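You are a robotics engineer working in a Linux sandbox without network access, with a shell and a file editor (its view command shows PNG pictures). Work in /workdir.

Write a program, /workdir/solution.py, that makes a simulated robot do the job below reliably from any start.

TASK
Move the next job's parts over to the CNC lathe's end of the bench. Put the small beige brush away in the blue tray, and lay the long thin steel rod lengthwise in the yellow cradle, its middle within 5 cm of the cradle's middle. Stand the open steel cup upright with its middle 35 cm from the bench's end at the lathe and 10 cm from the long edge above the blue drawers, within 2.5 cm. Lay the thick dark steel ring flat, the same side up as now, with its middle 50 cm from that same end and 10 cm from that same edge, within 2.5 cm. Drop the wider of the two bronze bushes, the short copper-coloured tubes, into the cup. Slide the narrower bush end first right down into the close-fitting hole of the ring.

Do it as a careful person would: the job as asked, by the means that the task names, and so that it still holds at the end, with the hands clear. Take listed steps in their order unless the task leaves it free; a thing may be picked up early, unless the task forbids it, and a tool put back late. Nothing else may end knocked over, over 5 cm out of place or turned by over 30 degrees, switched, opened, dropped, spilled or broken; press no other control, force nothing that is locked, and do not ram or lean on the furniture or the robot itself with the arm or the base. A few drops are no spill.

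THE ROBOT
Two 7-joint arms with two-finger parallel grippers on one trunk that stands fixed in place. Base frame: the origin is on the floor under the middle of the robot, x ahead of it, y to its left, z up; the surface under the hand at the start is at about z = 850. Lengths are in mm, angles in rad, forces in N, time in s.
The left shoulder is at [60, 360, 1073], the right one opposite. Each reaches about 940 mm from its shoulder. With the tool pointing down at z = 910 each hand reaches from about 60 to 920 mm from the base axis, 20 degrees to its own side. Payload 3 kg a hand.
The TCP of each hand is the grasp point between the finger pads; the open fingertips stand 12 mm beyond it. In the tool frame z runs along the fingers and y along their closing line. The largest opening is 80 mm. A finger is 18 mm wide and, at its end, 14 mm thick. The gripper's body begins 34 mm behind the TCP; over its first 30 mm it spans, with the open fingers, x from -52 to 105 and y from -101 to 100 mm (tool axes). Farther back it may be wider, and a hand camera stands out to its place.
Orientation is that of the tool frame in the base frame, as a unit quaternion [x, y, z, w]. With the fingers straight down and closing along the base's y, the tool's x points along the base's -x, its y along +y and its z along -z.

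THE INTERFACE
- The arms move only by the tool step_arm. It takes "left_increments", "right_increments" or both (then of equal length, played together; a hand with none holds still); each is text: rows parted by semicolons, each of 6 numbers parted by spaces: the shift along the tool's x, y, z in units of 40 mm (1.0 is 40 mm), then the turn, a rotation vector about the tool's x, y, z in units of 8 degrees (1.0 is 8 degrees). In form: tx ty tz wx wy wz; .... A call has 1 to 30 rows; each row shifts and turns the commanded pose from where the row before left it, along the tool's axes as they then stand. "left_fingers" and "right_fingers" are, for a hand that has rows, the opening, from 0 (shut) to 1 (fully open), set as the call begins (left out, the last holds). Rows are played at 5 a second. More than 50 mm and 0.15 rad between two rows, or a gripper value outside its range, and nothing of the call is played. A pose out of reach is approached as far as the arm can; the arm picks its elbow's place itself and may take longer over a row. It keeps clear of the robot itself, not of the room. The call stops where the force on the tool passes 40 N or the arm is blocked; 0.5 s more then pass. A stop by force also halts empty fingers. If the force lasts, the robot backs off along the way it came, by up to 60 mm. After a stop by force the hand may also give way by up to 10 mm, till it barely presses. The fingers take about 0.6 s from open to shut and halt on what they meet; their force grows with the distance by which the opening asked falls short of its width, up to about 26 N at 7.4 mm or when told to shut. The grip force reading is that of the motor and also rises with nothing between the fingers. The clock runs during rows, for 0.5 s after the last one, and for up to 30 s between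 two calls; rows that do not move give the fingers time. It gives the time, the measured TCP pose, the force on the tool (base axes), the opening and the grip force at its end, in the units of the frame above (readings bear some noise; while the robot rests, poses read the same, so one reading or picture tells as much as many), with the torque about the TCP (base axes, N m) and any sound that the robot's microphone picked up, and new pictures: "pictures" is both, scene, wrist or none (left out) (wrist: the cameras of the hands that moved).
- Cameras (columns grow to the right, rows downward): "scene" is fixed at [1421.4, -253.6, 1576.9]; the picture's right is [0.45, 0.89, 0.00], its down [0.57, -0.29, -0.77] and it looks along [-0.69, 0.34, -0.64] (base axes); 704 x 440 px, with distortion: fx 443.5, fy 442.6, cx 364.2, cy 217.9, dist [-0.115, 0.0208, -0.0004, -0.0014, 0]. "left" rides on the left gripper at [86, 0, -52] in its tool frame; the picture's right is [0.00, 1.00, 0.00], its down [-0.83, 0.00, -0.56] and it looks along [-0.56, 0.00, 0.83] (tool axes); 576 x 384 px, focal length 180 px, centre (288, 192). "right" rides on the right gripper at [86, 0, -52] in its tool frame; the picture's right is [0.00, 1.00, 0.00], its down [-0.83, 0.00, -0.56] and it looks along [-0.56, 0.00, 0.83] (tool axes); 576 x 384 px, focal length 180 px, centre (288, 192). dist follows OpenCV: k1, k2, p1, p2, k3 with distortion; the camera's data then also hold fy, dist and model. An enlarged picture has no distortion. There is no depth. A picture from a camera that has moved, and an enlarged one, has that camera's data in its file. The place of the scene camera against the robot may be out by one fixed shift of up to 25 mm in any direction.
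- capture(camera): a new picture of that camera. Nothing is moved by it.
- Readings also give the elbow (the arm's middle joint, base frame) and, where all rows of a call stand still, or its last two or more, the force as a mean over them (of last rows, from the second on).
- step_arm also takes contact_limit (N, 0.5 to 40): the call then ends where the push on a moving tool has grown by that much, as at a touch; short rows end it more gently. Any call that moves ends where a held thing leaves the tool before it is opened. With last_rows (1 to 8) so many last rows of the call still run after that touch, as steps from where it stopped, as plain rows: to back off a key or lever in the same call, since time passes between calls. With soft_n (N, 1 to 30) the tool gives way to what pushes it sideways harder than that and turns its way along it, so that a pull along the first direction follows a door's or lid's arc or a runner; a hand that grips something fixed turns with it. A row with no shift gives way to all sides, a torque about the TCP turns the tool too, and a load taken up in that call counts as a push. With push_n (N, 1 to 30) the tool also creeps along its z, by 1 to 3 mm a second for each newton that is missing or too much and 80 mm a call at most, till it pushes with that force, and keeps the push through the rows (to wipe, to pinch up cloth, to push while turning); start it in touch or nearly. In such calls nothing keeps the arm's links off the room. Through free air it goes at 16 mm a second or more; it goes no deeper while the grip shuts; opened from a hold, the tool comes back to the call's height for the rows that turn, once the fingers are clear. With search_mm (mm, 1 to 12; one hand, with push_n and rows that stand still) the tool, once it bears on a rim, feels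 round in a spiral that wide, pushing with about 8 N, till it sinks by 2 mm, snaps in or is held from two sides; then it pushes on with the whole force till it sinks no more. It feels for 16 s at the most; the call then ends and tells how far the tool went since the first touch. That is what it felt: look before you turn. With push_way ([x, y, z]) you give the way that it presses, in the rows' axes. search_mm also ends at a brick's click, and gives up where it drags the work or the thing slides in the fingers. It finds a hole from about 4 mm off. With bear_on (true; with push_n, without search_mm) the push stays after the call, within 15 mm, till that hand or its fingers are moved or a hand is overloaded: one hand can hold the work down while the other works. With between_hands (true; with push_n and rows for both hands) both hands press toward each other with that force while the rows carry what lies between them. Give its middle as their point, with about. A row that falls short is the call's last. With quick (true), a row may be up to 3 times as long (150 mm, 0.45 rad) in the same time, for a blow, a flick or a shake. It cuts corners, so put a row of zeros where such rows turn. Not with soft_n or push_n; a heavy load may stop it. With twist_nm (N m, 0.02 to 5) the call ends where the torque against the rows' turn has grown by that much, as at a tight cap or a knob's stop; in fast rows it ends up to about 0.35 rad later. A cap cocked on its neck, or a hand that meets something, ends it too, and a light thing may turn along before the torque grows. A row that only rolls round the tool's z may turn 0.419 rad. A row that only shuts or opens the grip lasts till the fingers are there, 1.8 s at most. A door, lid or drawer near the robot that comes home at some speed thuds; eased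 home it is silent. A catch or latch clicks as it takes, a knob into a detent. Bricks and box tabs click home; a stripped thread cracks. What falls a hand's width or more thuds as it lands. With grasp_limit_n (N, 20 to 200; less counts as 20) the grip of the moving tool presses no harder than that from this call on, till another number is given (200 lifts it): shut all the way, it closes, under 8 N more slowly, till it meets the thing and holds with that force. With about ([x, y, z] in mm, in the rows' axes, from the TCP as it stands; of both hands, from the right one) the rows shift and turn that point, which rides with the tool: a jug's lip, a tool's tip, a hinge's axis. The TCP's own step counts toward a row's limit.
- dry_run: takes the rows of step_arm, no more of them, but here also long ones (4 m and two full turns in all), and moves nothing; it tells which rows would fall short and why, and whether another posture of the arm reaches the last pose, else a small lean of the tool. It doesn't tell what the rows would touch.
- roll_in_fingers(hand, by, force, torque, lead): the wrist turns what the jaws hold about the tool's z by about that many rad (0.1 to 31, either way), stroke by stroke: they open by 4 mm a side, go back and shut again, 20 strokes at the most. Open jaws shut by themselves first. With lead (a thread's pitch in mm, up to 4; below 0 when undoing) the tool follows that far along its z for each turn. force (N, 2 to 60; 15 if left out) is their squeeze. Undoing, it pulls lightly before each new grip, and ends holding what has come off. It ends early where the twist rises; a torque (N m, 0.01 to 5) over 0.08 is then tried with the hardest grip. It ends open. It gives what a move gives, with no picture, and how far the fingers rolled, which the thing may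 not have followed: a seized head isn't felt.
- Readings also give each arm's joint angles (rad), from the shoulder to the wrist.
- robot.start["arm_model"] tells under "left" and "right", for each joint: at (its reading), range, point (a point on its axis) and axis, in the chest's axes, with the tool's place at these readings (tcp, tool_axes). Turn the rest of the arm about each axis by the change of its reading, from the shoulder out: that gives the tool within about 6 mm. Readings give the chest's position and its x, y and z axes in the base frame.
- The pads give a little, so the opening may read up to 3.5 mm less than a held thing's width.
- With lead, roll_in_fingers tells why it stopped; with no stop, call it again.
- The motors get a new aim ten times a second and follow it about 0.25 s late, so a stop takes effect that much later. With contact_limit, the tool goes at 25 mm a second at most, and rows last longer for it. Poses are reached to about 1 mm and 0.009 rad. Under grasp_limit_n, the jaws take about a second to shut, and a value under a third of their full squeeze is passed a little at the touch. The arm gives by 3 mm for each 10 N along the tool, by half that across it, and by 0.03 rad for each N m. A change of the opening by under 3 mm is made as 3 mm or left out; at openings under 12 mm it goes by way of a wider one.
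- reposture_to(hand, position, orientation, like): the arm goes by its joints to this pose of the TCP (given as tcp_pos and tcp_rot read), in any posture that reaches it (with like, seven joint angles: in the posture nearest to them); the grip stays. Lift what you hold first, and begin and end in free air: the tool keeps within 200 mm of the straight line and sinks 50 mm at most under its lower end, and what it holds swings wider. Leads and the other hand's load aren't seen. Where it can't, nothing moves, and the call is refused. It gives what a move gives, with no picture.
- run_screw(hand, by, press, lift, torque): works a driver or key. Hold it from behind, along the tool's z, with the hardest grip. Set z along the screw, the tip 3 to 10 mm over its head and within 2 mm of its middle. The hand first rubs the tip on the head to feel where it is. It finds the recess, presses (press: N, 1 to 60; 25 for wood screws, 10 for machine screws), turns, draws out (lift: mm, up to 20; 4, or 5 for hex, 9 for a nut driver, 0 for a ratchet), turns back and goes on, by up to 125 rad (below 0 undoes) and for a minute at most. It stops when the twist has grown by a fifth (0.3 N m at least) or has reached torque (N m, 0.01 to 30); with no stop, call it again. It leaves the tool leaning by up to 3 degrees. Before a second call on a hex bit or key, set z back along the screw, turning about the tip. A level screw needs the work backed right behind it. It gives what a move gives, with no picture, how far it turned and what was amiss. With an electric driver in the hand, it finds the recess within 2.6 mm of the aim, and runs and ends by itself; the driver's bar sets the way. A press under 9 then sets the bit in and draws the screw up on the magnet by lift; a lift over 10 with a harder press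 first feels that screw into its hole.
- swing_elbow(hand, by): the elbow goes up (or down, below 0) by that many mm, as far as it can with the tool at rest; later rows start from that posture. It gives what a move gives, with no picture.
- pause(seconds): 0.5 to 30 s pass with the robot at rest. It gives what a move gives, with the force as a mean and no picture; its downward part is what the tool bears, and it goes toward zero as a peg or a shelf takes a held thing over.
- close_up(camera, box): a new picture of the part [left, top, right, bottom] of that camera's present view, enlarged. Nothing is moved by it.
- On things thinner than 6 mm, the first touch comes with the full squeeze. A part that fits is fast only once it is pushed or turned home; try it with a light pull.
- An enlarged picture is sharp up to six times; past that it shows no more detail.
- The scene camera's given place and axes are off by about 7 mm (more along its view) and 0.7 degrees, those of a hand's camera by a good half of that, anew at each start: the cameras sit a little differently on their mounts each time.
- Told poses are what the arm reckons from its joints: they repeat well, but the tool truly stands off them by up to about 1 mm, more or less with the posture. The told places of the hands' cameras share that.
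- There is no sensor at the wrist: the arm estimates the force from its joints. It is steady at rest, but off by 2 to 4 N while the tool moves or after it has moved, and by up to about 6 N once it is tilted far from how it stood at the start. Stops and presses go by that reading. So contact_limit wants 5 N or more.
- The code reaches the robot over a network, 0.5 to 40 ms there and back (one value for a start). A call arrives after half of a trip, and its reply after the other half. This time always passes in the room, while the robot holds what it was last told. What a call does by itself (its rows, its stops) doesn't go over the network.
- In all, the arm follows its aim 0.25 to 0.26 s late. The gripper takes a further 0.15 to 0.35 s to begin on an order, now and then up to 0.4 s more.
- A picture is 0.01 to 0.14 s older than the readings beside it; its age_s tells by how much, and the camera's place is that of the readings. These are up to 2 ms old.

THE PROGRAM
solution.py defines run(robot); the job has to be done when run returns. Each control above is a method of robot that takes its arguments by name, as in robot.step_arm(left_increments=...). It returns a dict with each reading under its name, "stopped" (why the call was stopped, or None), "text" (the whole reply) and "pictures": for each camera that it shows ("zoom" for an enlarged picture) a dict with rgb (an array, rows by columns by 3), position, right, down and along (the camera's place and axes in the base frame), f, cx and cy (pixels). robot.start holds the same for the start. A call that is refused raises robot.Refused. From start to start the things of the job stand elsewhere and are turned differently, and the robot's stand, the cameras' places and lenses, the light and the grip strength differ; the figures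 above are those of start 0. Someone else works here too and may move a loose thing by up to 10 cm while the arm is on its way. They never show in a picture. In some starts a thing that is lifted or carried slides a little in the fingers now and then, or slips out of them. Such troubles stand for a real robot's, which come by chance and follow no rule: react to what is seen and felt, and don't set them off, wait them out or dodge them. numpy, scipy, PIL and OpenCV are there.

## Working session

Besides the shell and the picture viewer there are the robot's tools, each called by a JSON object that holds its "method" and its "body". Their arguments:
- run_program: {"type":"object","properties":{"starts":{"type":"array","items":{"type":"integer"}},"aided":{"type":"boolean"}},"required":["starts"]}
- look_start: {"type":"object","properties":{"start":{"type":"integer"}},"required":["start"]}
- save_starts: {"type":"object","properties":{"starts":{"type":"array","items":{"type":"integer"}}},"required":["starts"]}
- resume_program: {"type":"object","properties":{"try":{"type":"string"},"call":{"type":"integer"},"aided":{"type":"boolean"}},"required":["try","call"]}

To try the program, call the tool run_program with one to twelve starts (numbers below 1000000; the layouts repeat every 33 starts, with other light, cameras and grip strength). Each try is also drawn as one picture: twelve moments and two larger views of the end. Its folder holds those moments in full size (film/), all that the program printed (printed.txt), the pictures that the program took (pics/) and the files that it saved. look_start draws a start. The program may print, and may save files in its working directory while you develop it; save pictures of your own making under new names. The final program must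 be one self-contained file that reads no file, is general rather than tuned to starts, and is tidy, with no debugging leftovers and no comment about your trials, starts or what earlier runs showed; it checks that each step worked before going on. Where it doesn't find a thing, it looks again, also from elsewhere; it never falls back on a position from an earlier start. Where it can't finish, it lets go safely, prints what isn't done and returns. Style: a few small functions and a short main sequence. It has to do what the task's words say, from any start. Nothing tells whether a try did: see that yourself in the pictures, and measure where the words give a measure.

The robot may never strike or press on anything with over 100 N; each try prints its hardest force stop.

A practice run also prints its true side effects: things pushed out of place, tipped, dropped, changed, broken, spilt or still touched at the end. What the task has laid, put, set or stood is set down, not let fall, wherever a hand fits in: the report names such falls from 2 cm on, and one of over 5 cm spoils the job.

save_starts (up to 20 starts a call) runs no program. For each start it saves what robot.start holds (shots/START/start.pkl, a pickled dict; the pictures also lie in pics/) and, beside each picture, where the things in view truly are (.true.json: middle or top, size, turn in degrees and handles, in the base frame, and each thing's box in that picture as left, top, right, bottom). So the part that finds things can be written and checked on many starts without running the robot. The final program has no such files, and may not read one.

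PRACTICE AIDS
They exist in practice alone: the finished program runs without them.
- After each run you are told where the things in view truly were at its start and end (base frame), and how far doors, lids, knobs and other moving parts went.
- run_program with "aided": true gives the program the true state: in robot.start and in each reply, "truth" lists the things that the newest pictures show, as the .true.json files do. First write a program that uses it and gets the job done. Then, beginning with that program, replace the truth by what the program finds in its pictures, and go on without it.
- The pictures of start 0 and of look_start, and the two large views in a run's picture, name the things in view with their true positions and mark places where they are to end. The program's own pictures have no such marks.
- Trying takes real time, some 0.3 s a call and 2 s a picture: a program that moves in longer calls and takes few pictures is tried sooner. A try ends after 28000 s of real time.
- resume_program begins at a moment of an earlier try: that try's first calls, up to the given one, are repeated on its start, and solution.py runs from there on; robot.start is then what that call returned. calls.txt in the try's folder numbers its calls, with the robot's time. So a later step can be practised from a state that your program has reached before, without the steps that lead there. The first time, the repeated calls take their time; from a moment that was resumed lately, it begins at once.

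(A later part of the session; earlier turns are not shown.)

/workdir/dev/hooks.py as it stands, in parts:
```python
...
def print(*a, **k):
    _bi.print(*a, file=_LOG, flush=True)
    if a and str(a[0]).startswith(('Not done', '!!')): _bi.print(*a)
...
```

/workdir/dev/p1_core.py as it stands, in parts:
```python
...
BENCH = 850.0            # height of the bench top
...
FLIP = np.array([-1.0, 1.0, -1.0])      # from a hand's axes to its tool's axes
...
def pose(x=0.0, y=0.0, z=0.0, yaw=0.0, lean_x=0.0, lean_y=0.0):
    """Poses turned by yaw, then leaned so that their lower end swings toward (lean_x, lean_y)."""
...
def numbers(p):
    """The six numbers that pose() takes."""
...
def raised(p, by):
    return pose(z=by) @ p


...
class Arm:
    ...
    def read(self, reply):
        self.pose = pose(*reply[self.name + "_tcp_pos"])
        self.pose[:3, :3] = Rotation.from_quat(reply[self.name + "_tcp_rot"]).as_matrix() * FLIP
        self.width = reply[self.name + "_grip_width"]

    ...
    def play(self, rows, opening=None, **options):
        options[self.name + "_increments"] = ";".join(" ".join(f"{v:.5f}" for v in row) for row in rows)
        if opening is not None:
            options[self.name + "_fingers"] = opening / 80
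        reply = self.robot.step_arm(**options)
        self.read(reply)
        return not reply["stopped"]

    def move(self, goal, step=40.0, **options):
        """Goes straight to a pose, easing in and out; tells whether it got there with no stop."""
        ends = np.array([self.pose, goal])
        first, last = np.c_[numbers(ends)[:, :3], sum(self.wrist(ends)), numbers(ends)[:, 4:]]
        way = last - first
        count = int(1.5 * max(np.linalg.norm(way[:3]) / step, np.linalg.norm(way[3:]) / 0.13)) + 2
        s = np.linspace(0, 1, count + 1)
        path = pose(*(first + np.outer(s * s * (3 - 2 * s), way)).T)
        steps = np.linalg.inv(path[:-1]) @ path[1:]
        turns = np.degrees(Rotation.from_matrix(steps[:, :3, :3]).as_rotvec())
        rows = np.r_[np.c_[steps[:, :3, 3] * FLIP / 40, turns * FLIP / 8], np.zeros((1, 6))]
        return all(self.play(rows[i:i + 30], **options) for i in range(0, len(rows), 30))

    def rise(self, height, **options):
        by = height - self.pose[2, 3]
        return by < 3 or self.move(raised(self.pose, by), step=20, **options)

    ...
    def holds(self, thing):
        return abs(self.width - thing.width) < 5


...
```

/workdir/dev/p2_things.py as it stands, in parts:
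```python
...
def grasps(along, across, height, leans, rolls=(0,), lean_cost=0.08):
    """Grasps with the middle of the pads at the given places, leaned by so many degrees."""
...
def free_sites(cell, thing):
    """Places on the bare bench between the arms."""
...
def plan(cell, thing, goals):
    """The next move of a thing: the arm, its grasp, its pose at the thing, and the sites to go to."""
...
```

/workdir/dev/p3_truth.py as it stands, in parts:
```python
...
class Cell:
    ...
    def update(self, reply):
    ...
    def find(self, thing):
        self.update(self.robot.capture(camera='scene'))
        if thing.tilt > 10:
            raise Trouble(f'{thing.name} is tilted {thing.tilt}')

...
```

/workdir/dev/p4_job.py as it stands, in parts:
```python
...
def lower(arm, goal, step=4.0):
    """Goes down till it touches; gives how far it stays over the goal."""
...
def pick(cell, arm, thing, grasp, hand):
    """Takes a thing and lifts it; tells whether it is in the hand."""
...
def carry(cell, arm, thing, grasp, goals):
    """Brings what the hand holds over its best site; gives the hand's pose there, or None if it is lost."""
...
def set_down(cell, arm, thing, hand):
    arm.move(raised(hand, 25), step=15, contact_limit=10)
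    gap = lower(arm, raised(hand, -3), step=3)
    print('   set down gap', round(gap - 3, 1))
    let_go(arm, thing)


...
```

```bash
cd /workdir; cat > dev/log.sh <<'E'
#!/bin/bash
sed -e 's/stopped in row [0-9]* (\(.\)[a-z]* hand): /\1 /; s/the force on the tool changed by as much.*/touch/; s/; the commanded.*//' "$@" | cut -c1-${W:-200}
E
chmod +x dev/log.sh; dev/log.sh runs/005_start0/log.txt; ls runs/005_start0/pics | grep png | tr '\n' ' '
```

```text
brush right relay [ 839.27 -150.    888.42    0.      0.21   -0.  ] [-0.73  0.   28.42  0.    0.21 -0.  ]
   land [661.3  -20.19 878.42   0.26   0.2    0.05]
      [21] stop [661.2, -19.3, 879.0] [-0.1, -1.6, -1.4] 35.3 r touch
   set down gap 0.6
brush left goals [660.92 -20.56 877.76   0.26   0.64   0.17] [-2.15  0.   27.76  0.    0.66 -0.  ]
   land [936.28 232.79 881.76  -0.1    0.66  -0.07]
   set down gap -0.8
rod left relay [768.27 494.1  864.     0.14  -0.    -0.  ] [-28.   0.  14.   0.  -0.  -0.]
      [49] stop [768.9, 494.0, 938.1] [-1.0, 0.9, 1.3] 0.0 l the held thing left the tool
   no pick
Not done: rod is tilted 60
cup right goals [621.   160.   890.5    0.63  -0.    -0.  ] [ 0.   0.  40.5  0.  -0.  -0. ]
   land [ 672.   -200.    890.5     0.26   -0.     -0.  ]
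      [64] stop [671.9, -200.4, 891.0] [-0.9, 0.3, -9.8] 67.6 r touch
      [65] stop [671.6, -200.0, 891.0] [-0.1, 0.3, -8.5] 67.6 r touch
   set down gap 0.5
ring left goals [763.3  113.04 869.5   -0.52  -0.    -0.  ] [ 0.  26.6 19.5  0.  -0.  -0. ]
   land [678.88 -24.31 869.5   -0.26  -0.    -0.  ]
      [81] stop [678.9, -24.5, 874.4] [-0.3, -0.4, -4.0] 26.2 l touch
      [82] stop [679.0, -24.5, 874.4] [0.2, -0.7, -4.4] 26.2 l touch
   set down gap 4.9
wide bush left goals [706.07 175.27 880.36  -0.28   0.27  -0.08] [-0.96  0.   30.36  0.    0.28 -0.  ]
   land [ 671.32 -199.32  940.36   -0.79    0.2    -0.2 ]
narrow bush left goals [687.   367.   889.    -0.07  -0.    -0.  ] [ 0.  0. 39.  0. -0. -0.]
   land [673.   -50.   914.    -0.52  -0.    -0.  ]
      [112] stop [673.2, -50.9, 914.7] [0.5, -1.0, 0.3] 31.5 l touch
      [113] stop [673.1, -50.9, 914.7] [0.8, -0.6, 0.2] 31.5 l touch
   slide gap 25.7
   after search 17.9
Not done: narrow bush is tilted 28
END {'brush': ([939.0, 233.0, 871.0], -7.0, 0), 'tray': ([949.0, 218.0, 854.0], 126.0, None), 'rod': ([798.0, 490.0, 858.0], 11.0, 60), 'cup': ([672.0, -200.0, 880.0], -180.0, 0), 'strip': ([695.0, 15
real 442 cpu 4
000_left.png 000_right.png 000_scene.png 002_right.png 005_right.png 009_left.png 011_left.png 014_scene.png 017_right.png 025_right.png 033_right.png 034_scene.png 039_left.png 048_left.png 054_left.png 055_scene.png 056_scene.png 058_left.png 068_scene.png 069_scene.png 073_right.png 081_right.png 088_right.png 089_scene.png 090_scene.png 093_left.png 101_left.png 108_left.png 109_scene.png 110_scene.png 112_left.png 119_left.png 124_left.png 125_scene.png 126_scene.png 128_left.png 135_left.png 146_left.png 147_scene.png 150_scene.png 151_right.png 152_left.png 
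```

View /workdir/runs/005_start0/film.png

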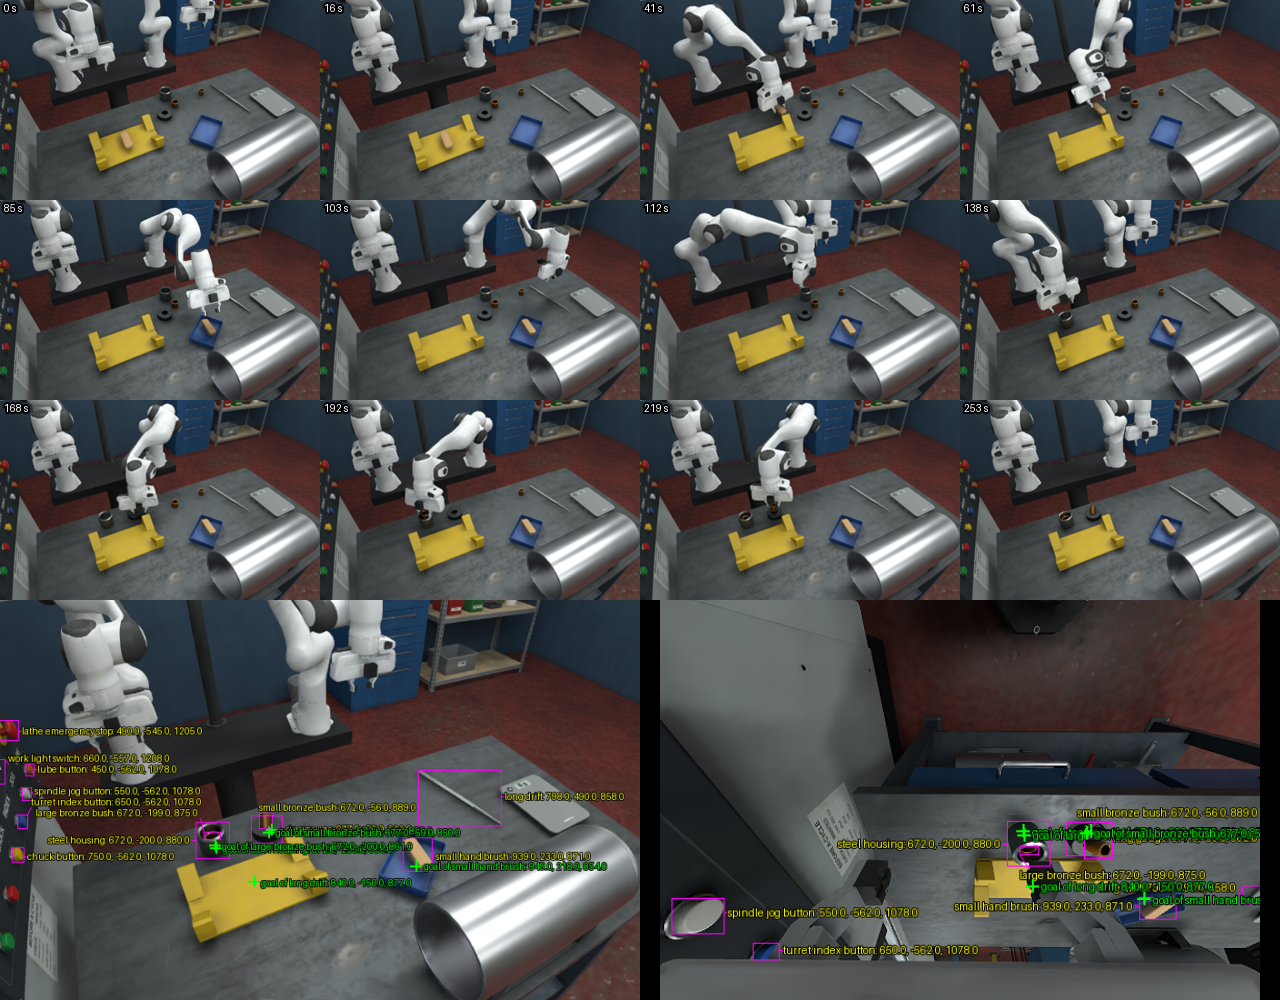

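```bash
cd /workdir; sed -i 's/if thing.tilt > 10:/if thing.tilt > 10 and thing.name != "rod":/' dev/p3_truth.py; cat > dev/x_ins.py <<'E'

def tilted(arm, grasp, mouth, ang=np.radians(8), back=2.5, over=1.5):
    """mouth: upright pose of the bush's foot at the mouth"""
    def at(shift, depth, a):
        edge = mouth @ pose(0, 16 + shift, -depth)
        return edge @ pose(lean_y=-a) @ pose(0, -16, 0) @ grasp
    arm.move(at(-back, -5, ang), step=15)
    arm.move(at(-back, 2.0, ang), step=3)
    f1 = SPY.last[arm.name+'_ft_force']
    arm.move(at(over, 3.0, ang), step=2)
    f2 = SPY.last[arm.name+'_ft_force']
    arm.move(at(over, 4.5, ang / 2), step=1)
    f3 = SPY.last[arm.name+'_ft_force']
    arm.move(at(over - 0.3, 5, 0), step=1)
    print('     F', f1, f2, f3, SPY.last[arm.name+'_ft_force'])
    return at(over - 0.3, 15, 0)

def run(robot):
    cell = Cell(robot); bush, ring = cell.things['narrow bush'], cell.things['ring']
    bush.grasps = grasps(0, 0, 26.5, (0,))
    rng = np.random.default_rng(int(robot.start['left_tcp_pos'][0]))
    def goals(): return pose(*ring.pose[:2, 3], BENCH + 25)[None], np.zeros(1)
    cell.find(ring); held = False
    for trial in range(12):
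        for k in range(4):
            if held: break
            cell.find(bush)
            arm, grasp, hand, sites = plan(cell, bush, goals)
            held = pick(cell, arm, bush, grasp, hand)
            if held:
                hand = carry(cell, arm, bush, grasp, goals); held = hand is not None
        yaw = numbers(hand)[3]
        cell.update({'truth': robot.pause(seconds=0.5)['truth']})
        r0 = ring.pose.copy(); e = rng.normal(size=2) * 0.8
        mouth = pose(*(ring.pose[:2, 3] + e), BENCH + 25, yaw)
        kind = ['tilt', 'search3', 'tilt', 'search2'][trial % 4]
        t0 = SPY.last['t']; note = ''
        if kind == 'tilt':
            deep = tilted(arm, grasp, mouth)
            gap = lower(arm, deep, step=3)
        else:
            arm.move(raised(mouth @ grasp, 5), step=15)
            deep = raised(mouth @ grasp, -15)
            gap = lower(arm, deep, step=2)
            if gap > 5:
                arm.play(np.zeros((5, 6)), push_n=8 if kind == 'search3' else 12, search_mm=int(kind[-1]))
                note = [l[-90:] for l in SPY.last['text'].split('\n') if 'first touch' in l or 'gave up' in l or 'felt' in l], SPY.last['text'].split('\n')[-1][:100]
                gap = arm.pose[2, 3] - deep[2, 3]
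        cell.update({'truth': robot.pause(seconds=0.5)['truth']})
        print('!!', arm.name[0], kind, e.round(1), 'gap %.1f' % gap, 'w', arm.width, 'tilt', bush.tilt, 'ring moved', (ring.pose - r0)[:2, 3], 'dt %.0f' % (SPY.last['t'] - t0), note if gap > 3 else '')
        arm.move(raised(arm.pose, 8 + 15 - min(gap, 15)), step=6)
        cell.update({'truth': robot.pause(seconds=0.5)['truth']})
        if bush.tilt > 2 or not arm.holds(bush):
            print('!! regrasp; tilt', bush.tilt, arm.width)
            if arm.holds(bush):
                sp = free_sites(cell, bush); arm.rise(960)
                h = carry(cell, arm, bush, grasp, lambda: sp); set_down(cell, arm, bush, h)
            held = False
E
cat dev/p1_core.py dev/p2_things.py dev/p3_truth.py dev/p4_job.py dev/x_ins.py dev/hooks.py > solution.py
```

```text
(no output)
```

{"method": "run_program", "body": {"starts": [1,10,13,19], "aided": true}}

```text
start 1: the program ran to its end; ended at 399 s after 193 calls; force stops 0; side effects: bush is still touched; picture: runs/006_start1/film.png
truly, at the start (base frame, mm): small hand brush middle [790.0, -250.0, 877.0], turned 0.0 degrees; bush tray top [847.0, 39.0, 854.0], turned -169.0 degrees; long drift middle [680.0, 359.0, 858.0], turned 120.0 degrees; yellow cradle seat top [790.0, -250.0, 877.0], turned -90.0 degrees; steel housing middle [593.0, -34.0, 880.0], turned 121.0 degrees; bench front strip top [645.0, 50.0, 850.0], turned -90.0 degrees; ring gauge middle [593.0, -174.0, 862.0], turned 34.0 degrees; large bronze bush middle [598.0, 181.0, 867.0], turned 81.0 degrees; small bronze bush middle [580.0, 110.0, 867.0], turned -90.0 degrees; ring gauge bore top [593.0, -174.0, 850.0], turned 34.0 degrees; lathe emergency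 stop middle [440.0, -645.0, 1205.0], slid to 0.0 (shut 0.0, open 7.0); work light switch middle [610.0, -657.0, 1208.0], turned to 30.0 degrees (shut -30.0, open 30.0); yellow cradle middle [790.0, -250.0, 881.0], turned -90.0 degrees; spindle jog button middle [500.0, -662.0, 1078.0], slid to -0.0 (shut 0.0, open 4.0); turret index button middle [600.0, -662.0, 1078.0], slid to -0.0 (shut 0.0, open 4.0); left bench drawer middle [697.0, 367.0, 734.0], slid to 0.0 (shut 0.0, open 400.0)
truly, at the end (base frame, mm): small hand brush middle [790.0, -250.0, 877.0], turned 0.0 degrees; bush tray top [847.0, 39.0, 854.0], turned -169.0 degrees; long drift middle [680.0, 359.0, 858.0], turned 120.0 degrees; yellow cradle seat top [790.0, -250.0, 877.0], turned -90.0 degrees; steel housing middle [593.0, -34.0, 880.0], turned 121.0 degrees; bench front strip top [645.0, 50.0, 850.0], turned -90.0 degrees; ring gauge middle [595.0, -172.0, 862.0], turned 29.0 degrees; large bronze bush middle [598.0, 181.0, 867.0], turned 81.0 degrees; small bronze bush middle [595.0, -173.0, 900.0], turned -79.0 degrees; ring gauge bore top [595.0, -172.0, 850.0], turned 29.0 degrees; yellow cradle middle [790.0, -250.0, 881.0], turned -90.0 degrees; right bench drawer middle [697.0, -267.0, 734.0], slid to 0.0 (shut 0.0, open 400.0); spindle jog button middle [500.0, -662.0, 1078.0], slid to -0.0 (shut 0.0, open 4.0); lathe emergency stop middle [440.0, -645.0, 1205.0], slid to 0.0 (shut 0.0, open 7.0); lube button middle [400.0, -662.0, 1078.0], slid to -0.0 (shut 0.0, open 4.0); blue bush tray middle [847.0, 39.0, 865.0], turned -169.0 degrees
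truly, parts that move: lathe emergency stop slides from 0 (shut) to 7 (open) mm: 0 at the start, 0 to 0 on the way, 0 at the end; work light switch turns from -30 (shut) to 30 (open) degrees: 30 at the start, 30 to 30 on the way, 30 at the end; spindle jog button slides from 0 (shut) to 4 (open) mm: -0 at the start, -0 to -0 on the way, -0 at the end; turret index button slides from 0 (shut) to 4 (open) mm: -0 at the start, -0 to -0 on the way, -0 at the end; left bench drawer slides from 0 (shut) to 400 (open) mm: 0 at the start, 0 to 0 on the way, 0 at the end; right bench drawer slides from 0 (shut) to 400 (open) mm: 0 at the start, 0 to 0 on the way, 0 at the end; lube button slides from 0 (shut) to 4 (open) mm: -0 at the start, -0 to -0 on the way, -0 at the end
!! r tilt [ 1.4 -0. ] gap 14.4 w 31.4 tilt 0 ring moved [1. 2.] dt 12 
!! r search3 [ 0.1 -1.2] gap -2.9 w 31.0 tilt 0 ring moved [ 3. -3.] dt 12 
!! r tilt [-0.4  0.4] gap 1.1 w 31.0 tilt 0 ring moved [-1.  1.] dt 12 
!! r search2 [-0.  -0.5] gap -3.1 w 31.0 tilt 0 ring moved [0. 3.] dt 11 
!! r tilt [0.1 1.4] gap 4.5 w 30.4 tilt 3 ring moved [-1.  3.] dt 12 
!! regrasp; tilt 3 30.4
!! r search3 [-0.7 -1.2] gap 0.1 w 30.4 tilt 2 ring moved [1. 0.] dt 24 
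!! r tilt [-1.2 -0. ] gap 14.3 w 30.4 tilt 3 ring moved [-1.  2.] dt 12 
!! regrasp; tilt 3 30.4
!! r search2 [ 0.3 -0.7] gap 11.7 w 30.4 tilt 12 ring moved [-1.  0.] dt 24 (['the right tool went since the first touch: [3.2, 0.5, -2.8]'], 'chest axes: [[1.0, 0.0, 0.0003], [0.0, 1.0, -0.0001], [-0.0003, 0.0001, 1.0]]')
!! regrasp; tilt 12 30.4
!! l tilt [ 0.6 -0.7] gap 1.0 w 31.4 tilt 0 ring moved [1. 0.] dt 12 
!! l search3 [-0.2  1.6] gap 15.0 w 30.4 tilt 4 ring moved [ 1. -3.] dt 23 (['the left tool went since the first touch: [-3.2, -0.9, 0.2]'], 'chest axes: [[1.0, 0.0, 0.0001], [0.0, 1.0, 0.0], [-0.0001, 0.0, 1.0]]')
!! regrasp; tilt 4 30.4
!! l tilt [-0.2  0.3] gap -0.1 w 30.4 tilt 1 ring moved [1. 1.] dt 12 
!! l search2 [-1.  -0.2] gap -2.9 w 30.4 tilt 2 ring moved [ 1. -1.] dt 20

start 10: the program ran to its end; ended at 245 s after 139 calls; force stops 0; side effects: bush is still touched; picture: runs/006_start10/film.png
truly, at the start (base frame, mm): small hand brush middle [790.0, -250.0, 877.0], turned 0.0 degrees; bush tray top [929.0, 226.0, 854.0], turned -157.0 degrees; long drift middle [714.0, 410.0, 858.0], turned -153.0 degrees; yellow cradle seat top [790.0, -250.0, 877.0], turned -90.0 degrees; steel housing middle [634.0, -132.0, 880.0], turned -130.0 degrees; bench front strip top [645.0, 50.0, 850.0], turned -90.0 degrees; ring gauge middle [583.0, 78.0, 862.0], turned 98.0 degrees; large bronze bush middle [635.0, 156.0, 867.0], turned 5.0 degrees; small bronze bush middle [579.0, 151.0, 867.0], turned 0.0 degrees; ring gauge bore top [583.0, 78.0, 850.0], turned 98.0 degrees; lathe emergency stop middle [440.0, -645.0, 1205.0], slid to 0.0 (shut 0.0, open 7.0); spindle jog button middle [500.0, -662.0, 1078.0], slid to -0.0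 (shut 0.0, open 4.0); work light switch middle [610.0, -657.0, 1208.0], turned to 30.0 degrees (shut -30.0, open 30.0); lube button middle [400.0, -662.0, 1078.0], slid to -0.0 (shut 0.0, open 4.0); yellow cradle middle [790.0, -250.0, 881.0], turned -90.0 degrees; turret index button middle [600.0, -662.0, 1078.0], slid to -0.0 (shut 0.0, open 4.0)
truly, at the end (base frame, mm): small hand brush middle [790.0, -250.0, 877.0], turned 0.0 degrees; bush tray top [929.0, 226.0, 854.0], turned -157.0 degrees; long drift middle [714.0, 410.0, 858.0], turned -153.0 degrees; yellow cradle seat top [790.0, -250.0, 877.0], turned -90.0 degrees; steel housing middle [634.0, -132.0, 880.0], turned -130.0 degrees; bench front strip top [645.0, 50.0, 850.0], turned -90.0 degrees; ring gauge middle [576.0, 80.0, 862.0], turned 96.0 degrees; large bronze bush middle [635.0, 156.0, 867.0], turned 5.0 degrees; small bronze bush middle [576.0, 80.0, 901.0], turned 6.0 degrees; ring gauge bore top [576.0, 80.0, 850.0], turned 96.0 degrees; lathe emergency stop middle [440.0, -645.0, 1205.0], slid to 0.0 (shut 0.0, open 7.0); spindle jog button middle [500.0, -662.0, 1078.0], slid to -0.0 (shut 0.0, open 4.0); lube button middle [400.0, -662.0, 1078.0], slid to -0.0 (shut 0.0, open 4.0); turret index button middle [600.0, -662.0, 1078.0], slid to -0.0 (shut 0.0, open 4.0); left bench drawer middle [697.0, 367.0, 734.0], slid to 0.0 (shut 0.0, open 400.0); work light switch middle [610.0, -657.0, 1208.0], turned to 30.0 degrees (shut -30.0, open 30.0)
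truly, parts that move: lathe emergency stop slides from 0 (shut) to 7 (open) mm: 0 at the start, 0 to 0 on the way, 0 at the end; spindle jog button slides from 0 (shut) to 4 (open) mm: -0 at the start, -0 to -0 on the way, -0 at the end; work light switch turns from -30 (shut) to 30 (open) degrees: 30 at the start, 30 to 30 on the way, 30 at the end; lube button slides from 0 (shut) to 4 (open) mm: -0 at the start, -0 to -0 on the way, -0 at the end; turret index button slides from 0 (shut) to 4 (open) mm: -0 at the start, -0 to -0 on the way, -0 at the end; chuck button slides from 0 (shut) to 4 (open) mm: -0 at the start, -0 to -0 on the way, -0 at the end; left bench drawer slides from 0 (shut) to 400 (open) mm: 0 at the start, 0 to 0 on the way, 0 at the end; right bench drawer slides from 0 (shut) to 400 (open) mm: 0 at the start, 0 to 0 on the way, 0 at the end
!! l tilt [1.7 0.9] gap 0.4 w 31.4 tilt 0 ring moved [1. 3.] dt 13 
!! l search3 [ 0.7 -2.1] gap 11.4 w 30.2 tilt 12 ring moved [-3. -2.] dt 23 (['the left tool went since the first touch: [0.0, -2.7, -2.9]'], 'chest axes: [[1.0, 0.0, 0.0], [0.0, 1.0, -0.0001], [0.0, 0.0001, 1.0]]')
!! regrasp; tilt 12 30.2
!! l tilt [-0.8 -1.1] gap 0.2 w 31.1 tilt 0 ring moved [-1. -1.] dt 12 
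!! l search2 [-0.2 -0.2] gap -3.2 w 30.2 tilt 0 ring moved [-3. -2.] dt 12 
!! l tilt [ 0.8 -0.1] gap 14.5 w 30.2 tilt 0 ring moved [2. 1.] dt 12 
!! l search3 [-1.5  0.8] gap -3.2 w 30.2 tilt 1 ring moved [-1.  1.] dt 10 
!! l tilt [-0.7 -0.2] gap 0.1 w 30.2 tilt 0 ring moved [1. 0.] dt 12 
!! l search2 [ 1.1 -0. ] gap -3.2 w 30.2 tilt 0 ring moved [-1.  1.] dt 10 
!! l tilt [-0.3  0.6] gap 0.0 w 30.2 tilt 0 ring moved [1. 1.] dt 12 
!! l search3 [-0.6  0.1] gap -3.2 w 30.2 tilt 1 ring moved [0. 1.] dt 10 
!! l tilt [-0.4  0.5] gap 0.7 w 30.2 tilt 1 ring moved [1. 1.] dt 12 
!! l search2 [-0.3  1. ] gap -3.4 w 30.2 tilt 0 ring moved [-1.  2.] dt 10

start 13: the program ran to its end; ended at 256 s after 141 calls; force stops 1, the hardest at 40 N; side effects: bush is still touched; picture: runs/006_start13/film.png
truly, at the start (base frame, mm): small hand brush middle [790.0, -250.0, 877.0], turned 0.0 degrees; bush tray top [899.0, 81.0, 854.0], turned 9.0 degrees; long drift middle [634.0, 449.0, 858.0], turned 70.0 degrees; yellow cradle seat top [790.0, -250.0, 877.0], turned -90.0 degrees; steel housing middle [572.0, 27.0, 880.0], turned 6.0 degrees; bench front strip top [645.0, 50.0, 850.0], turned -90.0 degrees; ring gauge middle [562.0, -92.0, 862.0], turned 17.0 degrees; large bronze bush middle [679.0, -2.0, 867.0], turned 134.0 degrees; small bronze bush middle [543.0, 97.0, 867.0], turned 89.0 degrees; ring gauge bore top [562.0, -92.0, 850.0], turned 17.0 degrees; yellow cradle middle [790.0, -250.0, 881.0], turned -90.0 degrees; work light switch middle [610.0, -657.0, 1208.0], turned to 30.0 degrees (shut -30.0, open 30.0); turret index button middle [600.0, -662.0, 1078.0], slid to -0.0 (shut 0.0, open 4.0); chuck button middle [700.0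, -662.0, 1078.0], slid to -0.0 (shut 0.0, open 4.0); spindle jog button middle [500.0, -662.0, 1078.0], slid to -0.0 (shut 0.0, open 4.0); lathe emergency stop middle [440.0, -645.0, 1205.0], slid to 0.0 (shut 0.0, open 7.0)
truly, at the end (base frame, mm): small hand brush middle [790.0, -250.0, 877.0], turned 0.0 degrees; bush tray top [899.0, 81.0, 854.0], turned 9.0 degrees; long drift middle [634.0, 449.0, 858.0], turned 70.0 degrees; yellow cradle seat top [790.0, -250.0, 877.0], turned -90.0 degrees; steel housing middle [572.0, 27.0, 880.0], turned 6.0 degrees; bench front strip top [645.0, 50.0, 850.0], turned -90.0 degrees; ring gauge middle [568.0, -80.0, 862.0], turned 9.0 degrees; large bronze bush middle [679.0, -2.0, 867.0], turned 134.0 degrees; small bronze bush middle [568.0, -80.0, 901.0], turned 135.0 degrees; ring gauge bore top [568.0, -80.0, 850.0], turned 9.0 degrees; yellow cradle middle [790.0, -250.0, 881.0], turned -90.0 degrees; right bench drawer middle [697.0, -267.0, 734.0], slid to 0.0 (shut 0.0, open 400.0); spindle jog button middle [500.0, -662.0, 1078.0], slid to -0.0 (shut 0.0, open 4.0); lathe emergency stop middle [440.0, -645.0, 1205.0], slid to 0.0 (shut 0.0, open 7.0); lube button middle [400.0, -662.0, 1078.0], slid to -0.0 (shut 0.0, open 4.0); turret index button middle [600.0, -662.0, 1078.0], slid to -0.0 (shut 0.0, open 4.0)
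truly, parts that move: work light switch turns from -30 (shut) to 30 (open) degrees: 30 at the start, 30 to 30 on the way, 30 at the end; turret index button slides from 0 (shut) to 4 (open) mm: -0 at the start, -0 to -0 on the way, -0 at the end; chuck button slides from 0 (shut) to 4 (open) mm: -0 at the start, -0 to -0 on the way, -0 at the end; spindle jog button slides from 0 (shut) to 4 (open) mm: -0 at the start, -0 to -0 on the way, -0 at the end; lathe emergency stop slides from 0 (shut) to 7 (open) mm: 0 at the start, 0 to 0 on the way, 0 at the end; left bench drawer slides from 0 (shut) to 400 (open) mm: 0 at the start, 0 to 0 on the way, 0 at the end; right bench drawer slides from 0 (shut) to 400 (open) mm: 0 at the start, 0 to 0 on the way, 0 at the end; lube button slides from 0 (shut) to 4 (open) mm: -0 at the start, -0 to -0 on the way, -0 at the end
!! r tilt [ 1.2 -0.3] gap 0.1 w 31.6 tilt 0 ring moved [1. 1.] dt 12 
!! r search3 [0.1 0.3] gap -2.2 w 31.6 tilt 1 ring moved [-1. -2.] dt 13 
!! r tilt [0.2 0.2] gap 14.3 w 31.6 tilt 3 ring moved [1. 3.] dt 12 
!! regrasp; tilt 3 31.6
!! l search2 [-1.2 -0.2] gap 12.0 w 30.4 tilt 2 ring moved [1. 0.] dt 12 (['the left tool went since the first touch: [2.0, -0.5, -5.6]'], 'stopped in row 5 (left hand): it sank and bears again, or is held from two sides; the commanded pose')
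!! l tilt [0.2 0.5] gap 9.2 w 30.4 tilt 1 ring moved [1. 1.] dt 12 
!! l search3 [1.3 0. ] gap 11.3 w 30.4 tilt 1 ring moved [4. 0.] dt 11 (['the left tool went since the first touch: [2.9, 0.1, -6.4]'], 'stopped in row 5 (left hand): it sank and bears again, or is held from two sides; the commanded pose')
!! l tilt [-0.5 -0. ] gap -0.2 w 30.4 tilt 0 ring moved [2. 2.] dt 14 
!! l search2 [ 1.1 -0.8] gap -2.9 w 30.4 tilt 0 ring moved [0. 1.] dt 11 
!! l tilt [0.2 0.4] gap -0.4 w 30.4 tilt 1 ring moved [2. 2.] dt 13 
!! l search3 [-0.6  1. ] gap -3.1 w 30.4 tilt 0 ring moved [-5.  0.] dt 12 
!! l tilt [-0.3  0.7] gap 0.4 w 30.4 tilt 0 ring moved [1. 2.] dt 12 
!! l search2 [ 0.2 -0.7] gap -3.0 w 30.4 tilt 0 ring moved [-1.  0.] dt 10

start 19: the program ran to its end; ended at 206 s after 120 calls; force stops 0; side effects: bush is still touched; picture: runs/006_start19/film.png
truly, at the start (base frame, mm): small hand brush middle [840.0, -200.0, 877.0], turned 0.0 degrees; bush tray top [925.0, 263.0, 854.0], turned 164.0 degrees; long drift middle [763.0, 480.0, 858.0], turned 17.0 degrees; yellow cradle seat top [840.0, -200.0, 877.0], turned -90.0 degrees; steel housing middle [652.0, 76.0, 880.0], turned -128.0 degrees; bench front strip top [695.0, 100.0, 850.0], turned -90.0 degrees; ring gauge middle [639.0, -64.0, 862.0], turned -62.0 degrees; large bronze bush middle [694.0, 170.0, 867.0], turned -152.0 degrees; small bronze bush middle [608.0, 327.0, 867.0], turned 77.0 degrees; ring gauge bore top [639.0, -64.0, 850.0], turned -62.0 degrees; yellow cradle middle [840.0, -200.0, 881.0], turned -90.0 degrees; work light switch middle [660.0, -607.0, 1208.0], turned to 30.0 degrees (shut -30.0, open 30.0); turret index button middle [650.0, -612.0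, 1078.0], slid to -0.0 (shut 0.0, open 4.0); right bench drawer middle [747.0, -217.0, 734.0], slid to 0.0 (shut 0.0, open 400.0); blue bush tray middle [925.0, 263.0, 865.0], turned 164.0 degrees; spindle jog button middle [550.0, -612.0, 1078.0], slid to -0.0 (shut 0.0, open 4.0)
truly, at the end (base frame, mm): small hand brush middle [840.0, -200.0, 877.0], turned 0.0 degrees; bush tray top [925.0, 263.0, 854.0], turned 164.0 degrees; long drift middle [763.0, 480.0, 858.0], turned 17.0 degrees; yellow cradle seat top [840.0, -200.0, 877.0], turned -90.0 degrees; steel housing middle [652.0, 76.0, 880.0], turned -128.0 degrees; bench front strip top [695.0, 100.0, 850.0], turned -90.0 degrees; ring gauge middle [637.0, -50.0, 862.0], turned -66.0 degrees; large bronze bush middle [694.0, 170.0, 867.0], turned -152.0 degrees; small bronze bush middle [637.0, -50.0, 900.0], turned 42.0 degrees; ring gauge bore top [637.0, -50.0, 850.0], turned -66.0 degrees; yellow cradle middle [840.0, -200.0, 881.0], turned -90.0 degrees; right bench drawer middle [747.0, -217.0, 734.0], slid to 0.0 (shut 0.0, open 400.0); lube button middle [450.0, -612.0, 1078.0], slid to -0.0 (shut 0.0, open 4.0); lathe emergency stop middle [490.0, -595.0, 1205.0], slid to 0.0 (shut 0.0, open 7.0); spindle jog button middle [550.0, -612.0, 1078.0], slid to -0.0 (shut 0.0, open 4.0); turret index button middle [650.0, -612.0, 1078.0], slid to -0.0 (shut 0.0, open 4.0)
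truly, parts that move: work light switch turns from -30 (shut) to 30 (open) degrees: 30 at the start, 30 to 30 on the way, 30 at the end; turret index button slides from 0 (shut) to 4 (open) mm: -0 at the start, -0 to -0 on the way, -0 at the end; right bench drawer slides from 0 (shut) to 400 (open) mm: 0 at the start, 0 to 0 on the way, 0 at the end; spindle jog button slides from 0 (shut) to 4 (open) mm: -0 at the start, -0 to -0 on the way, -0 at the end; lathe emergency stop slides from 0 (shut) to 7 (open) mm: 0 at the start, 0 to 0 on the way, 0 at the end; lube button slides from 0 (shut) to 4 (open) mm: -0 at the start, -0 to -0 on the way, -0 at the end; chuck button slides from 0 (shut) to 4 (open) mm: -0 at the start, -0 to -0 on the way, -0 at the end; left bench drawer slides from 0 (shut) to 400 (open) mm: 0 at the start, 0 to 0 on the way, 0 at the end
!! l tilt [-1.1 -0.6] gap 1.2 w 30.2 tilt 0 ring moved [-1.  1.] dt 12 
!! l search3 [-0.5  0. ] gap -3.1 w 30.2 tilt 1 ring moved [-2.  5.] dt 13 
!! l tilt [0.  1.1] gap 0.3 w 30.2 tilt 0 ring moved [0. 2.] dt 12 
!! l search2 [-1.4 -0.1] gap -3.2 w 30.2 tilt 0 ring moved [-3. -2.] dt 11 
!! l tilt [1.6 1.5] gap 0.0 w 30.2 tilt 0 ring moved [2. 3.] dt 12 
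!! l search3 [0.5 0.6] gap -3.1 w 30.2 tilt 0 ring moved [-2.  1.] dt 10 
!! l tilt [ 0.7 -0.8] gap -0.6 w 30.2 tilt 1 ring moved [1. 1.] dt 12 
!! l search2 [-1.5 -0.5] gap -3.2 w 30.2 tilt 1 ring moved [0. 0.] dt 11 
!! l tilt [ 1.  -0.1] gap 0.0 w 30.2 tilt 0 ring moved [1. 1.] dt 12 
!! l search3 [0.8 0.3] gap 1.2 w 30.2 tilt 0 ring moved [0. 0.] dt 6 
!! l tilt [-0.1 -0.7] gap 0.0 w 30.2 tilt 0 ring moved [1. 0.] dt 12 
!! l search2 [-0.1 -0.6] gap -3.0 w 30.2 tilt 1 ring moved [2. 1.] dt 11
```

```bash
cd /workdir; grep -h -e real runs/006*/log.txt; grep -h -e ' F ' runs/006_start1/log.txt
```

```text
real 841 cpu 2
real 524 cpu 1
real 526 cpu 1
real 474 cpu 1
     F [0.3, -0.2, -0.7] [-2.2, -2.4, 0.1] [-4.9, -3.5, 8.3] [-2.1, -1.1, 14.1]
     F [-0.3, 0.4, -0.3] [2.6, -2.7, 2.1] [-0.5, -1.4, 5.4] [-2.8, 2.2, -2.0]
     F [-1.4, 0.3, -0.1] [-1.7, -2.7, 0.0] [0.4, -0.1, 1.7] [-2.2, 2.1, -0.3]
     F [-0.3, 0.4, 0.4] [1.1, -1.1, 1.8] [-0.3, -2.8, 9.0] [-2.9, 0.5, 17.3]
     F [0.2, -0.2, -2.1] [-2.5, -0.8, -1.7] [-1.9, -0.9, -2.7] [0.7, 2.6, -2.6]
     F [-1.8, -0.3, -3.0] [-4.6, -1.4, -1.7] [-2.7, -0.5, 1.2] [1.4, 1.1, -2.9]
```

```bash
cd /workdir; python3 - <<'E'
p=open('dev/p1_core.py').read()
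a=p.index('        path = pose(*(first'); b=p.index('    def rise')
p=p[:a]+'''        return self.follow(pose(*(first + np.outer(s * s * (3 - 2 * s), way)).T), **options)

    def follow(self, path, **options):
        steps = np.linalg.inv(path[:-1]) @ path[1:]
        turns = np.degrees(Rotation.from_matrix(steps[:, :3, :3]).as_rotvec())
        rows = np.c_[steps[:, :3, 3] * FLIP / 40, turns * FLIP / 8]
        return all(self.play(rows[i:i + 30], **options) for i in range(0, len(rows), 30))

'''+p[b:]
open('dev/p1_core.py','w').write(p)
p=open('dev/x_ins.py').read()
a=p.index('def tilted'); b=p.index('def run')
p=p[:a]+'''def tilted(arm, grasp, mouth, kind):
    def at(shift, depth, a):
        return mouth @ pose(0, 16 + np.asarray(shift), -np.asarray(depth)) @ pose(lean_y=-np.radians(a)) @ pose(0, -16, 0) @ grasp
    A = int(kind[1:])
    arm.move(at(-3, -5, A), step=15)
    lower(arm, at(-3, 8, A), step=2.5)
    here = np.linalg.inv(mouth) @ arm.pose @ np.linalg.inv(grasp) @ pose(0, 16, 0)
    d0 = -here[2, 3]
    k = np.arange(25)
    shift = np.interp(k, [0, 7, 21, 24], [-3, 1.5, 4, 4]); ang = np.interp(k, [0, 7, 21, 24], [A, A, 0, 0])
    if kind[0] == 'P':
        path = at(shift, np.interp(k, [0, 7, 18, 24], [d0, d0 + 1.5, d0 + 2.5, d0 + 6]), ang)
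        arm.follow(path)
    else:
        path = at(shift, d0 + 0 * k, ang)
        arm.follow(path, push_n=5)
    d1 = -(np.linalg.inv(mouth) @ arm.pose @ np.linalg.inv(grasp))[2, 3]
    print('     F', round(d0, 1), round(d1, 1), SPY.last[arm.name+'_ft_force'])
    return raised(arm.pose, d1 - 15), (round(d0, 1), round(d1, 1))

'''+p[b:]
p=p.replace("['tilt', 'search3', 'tilt', 'search2']","['P12', 'F12', 'P18', 'F18']").replace("if kind == 'tilt':","if True:").replace("deep = tilted(arm, grasp, mouth)","deep, note = tilted(arm, grasp, mouth, kind)")
p=p.replace("gap = lower(arm, deep, step=3)","gap = lower(arm, deep, step=3) if arm.pose[2,3] > deep[2,3] + 1 else arm.pose[2,3] - deep[2,3]").replace("note if gap > 3 else ''","*note").replace("* 0.8","* 1.0")
open('dev/x_ins.py','w').write(p)
E
cat dev/p1_core.py dev/p2_things.py dev/p3_truth.py dev/p4_job.py dev/x_ins.py dev/hooks.py > solution.py
```

```text
(no output)
```

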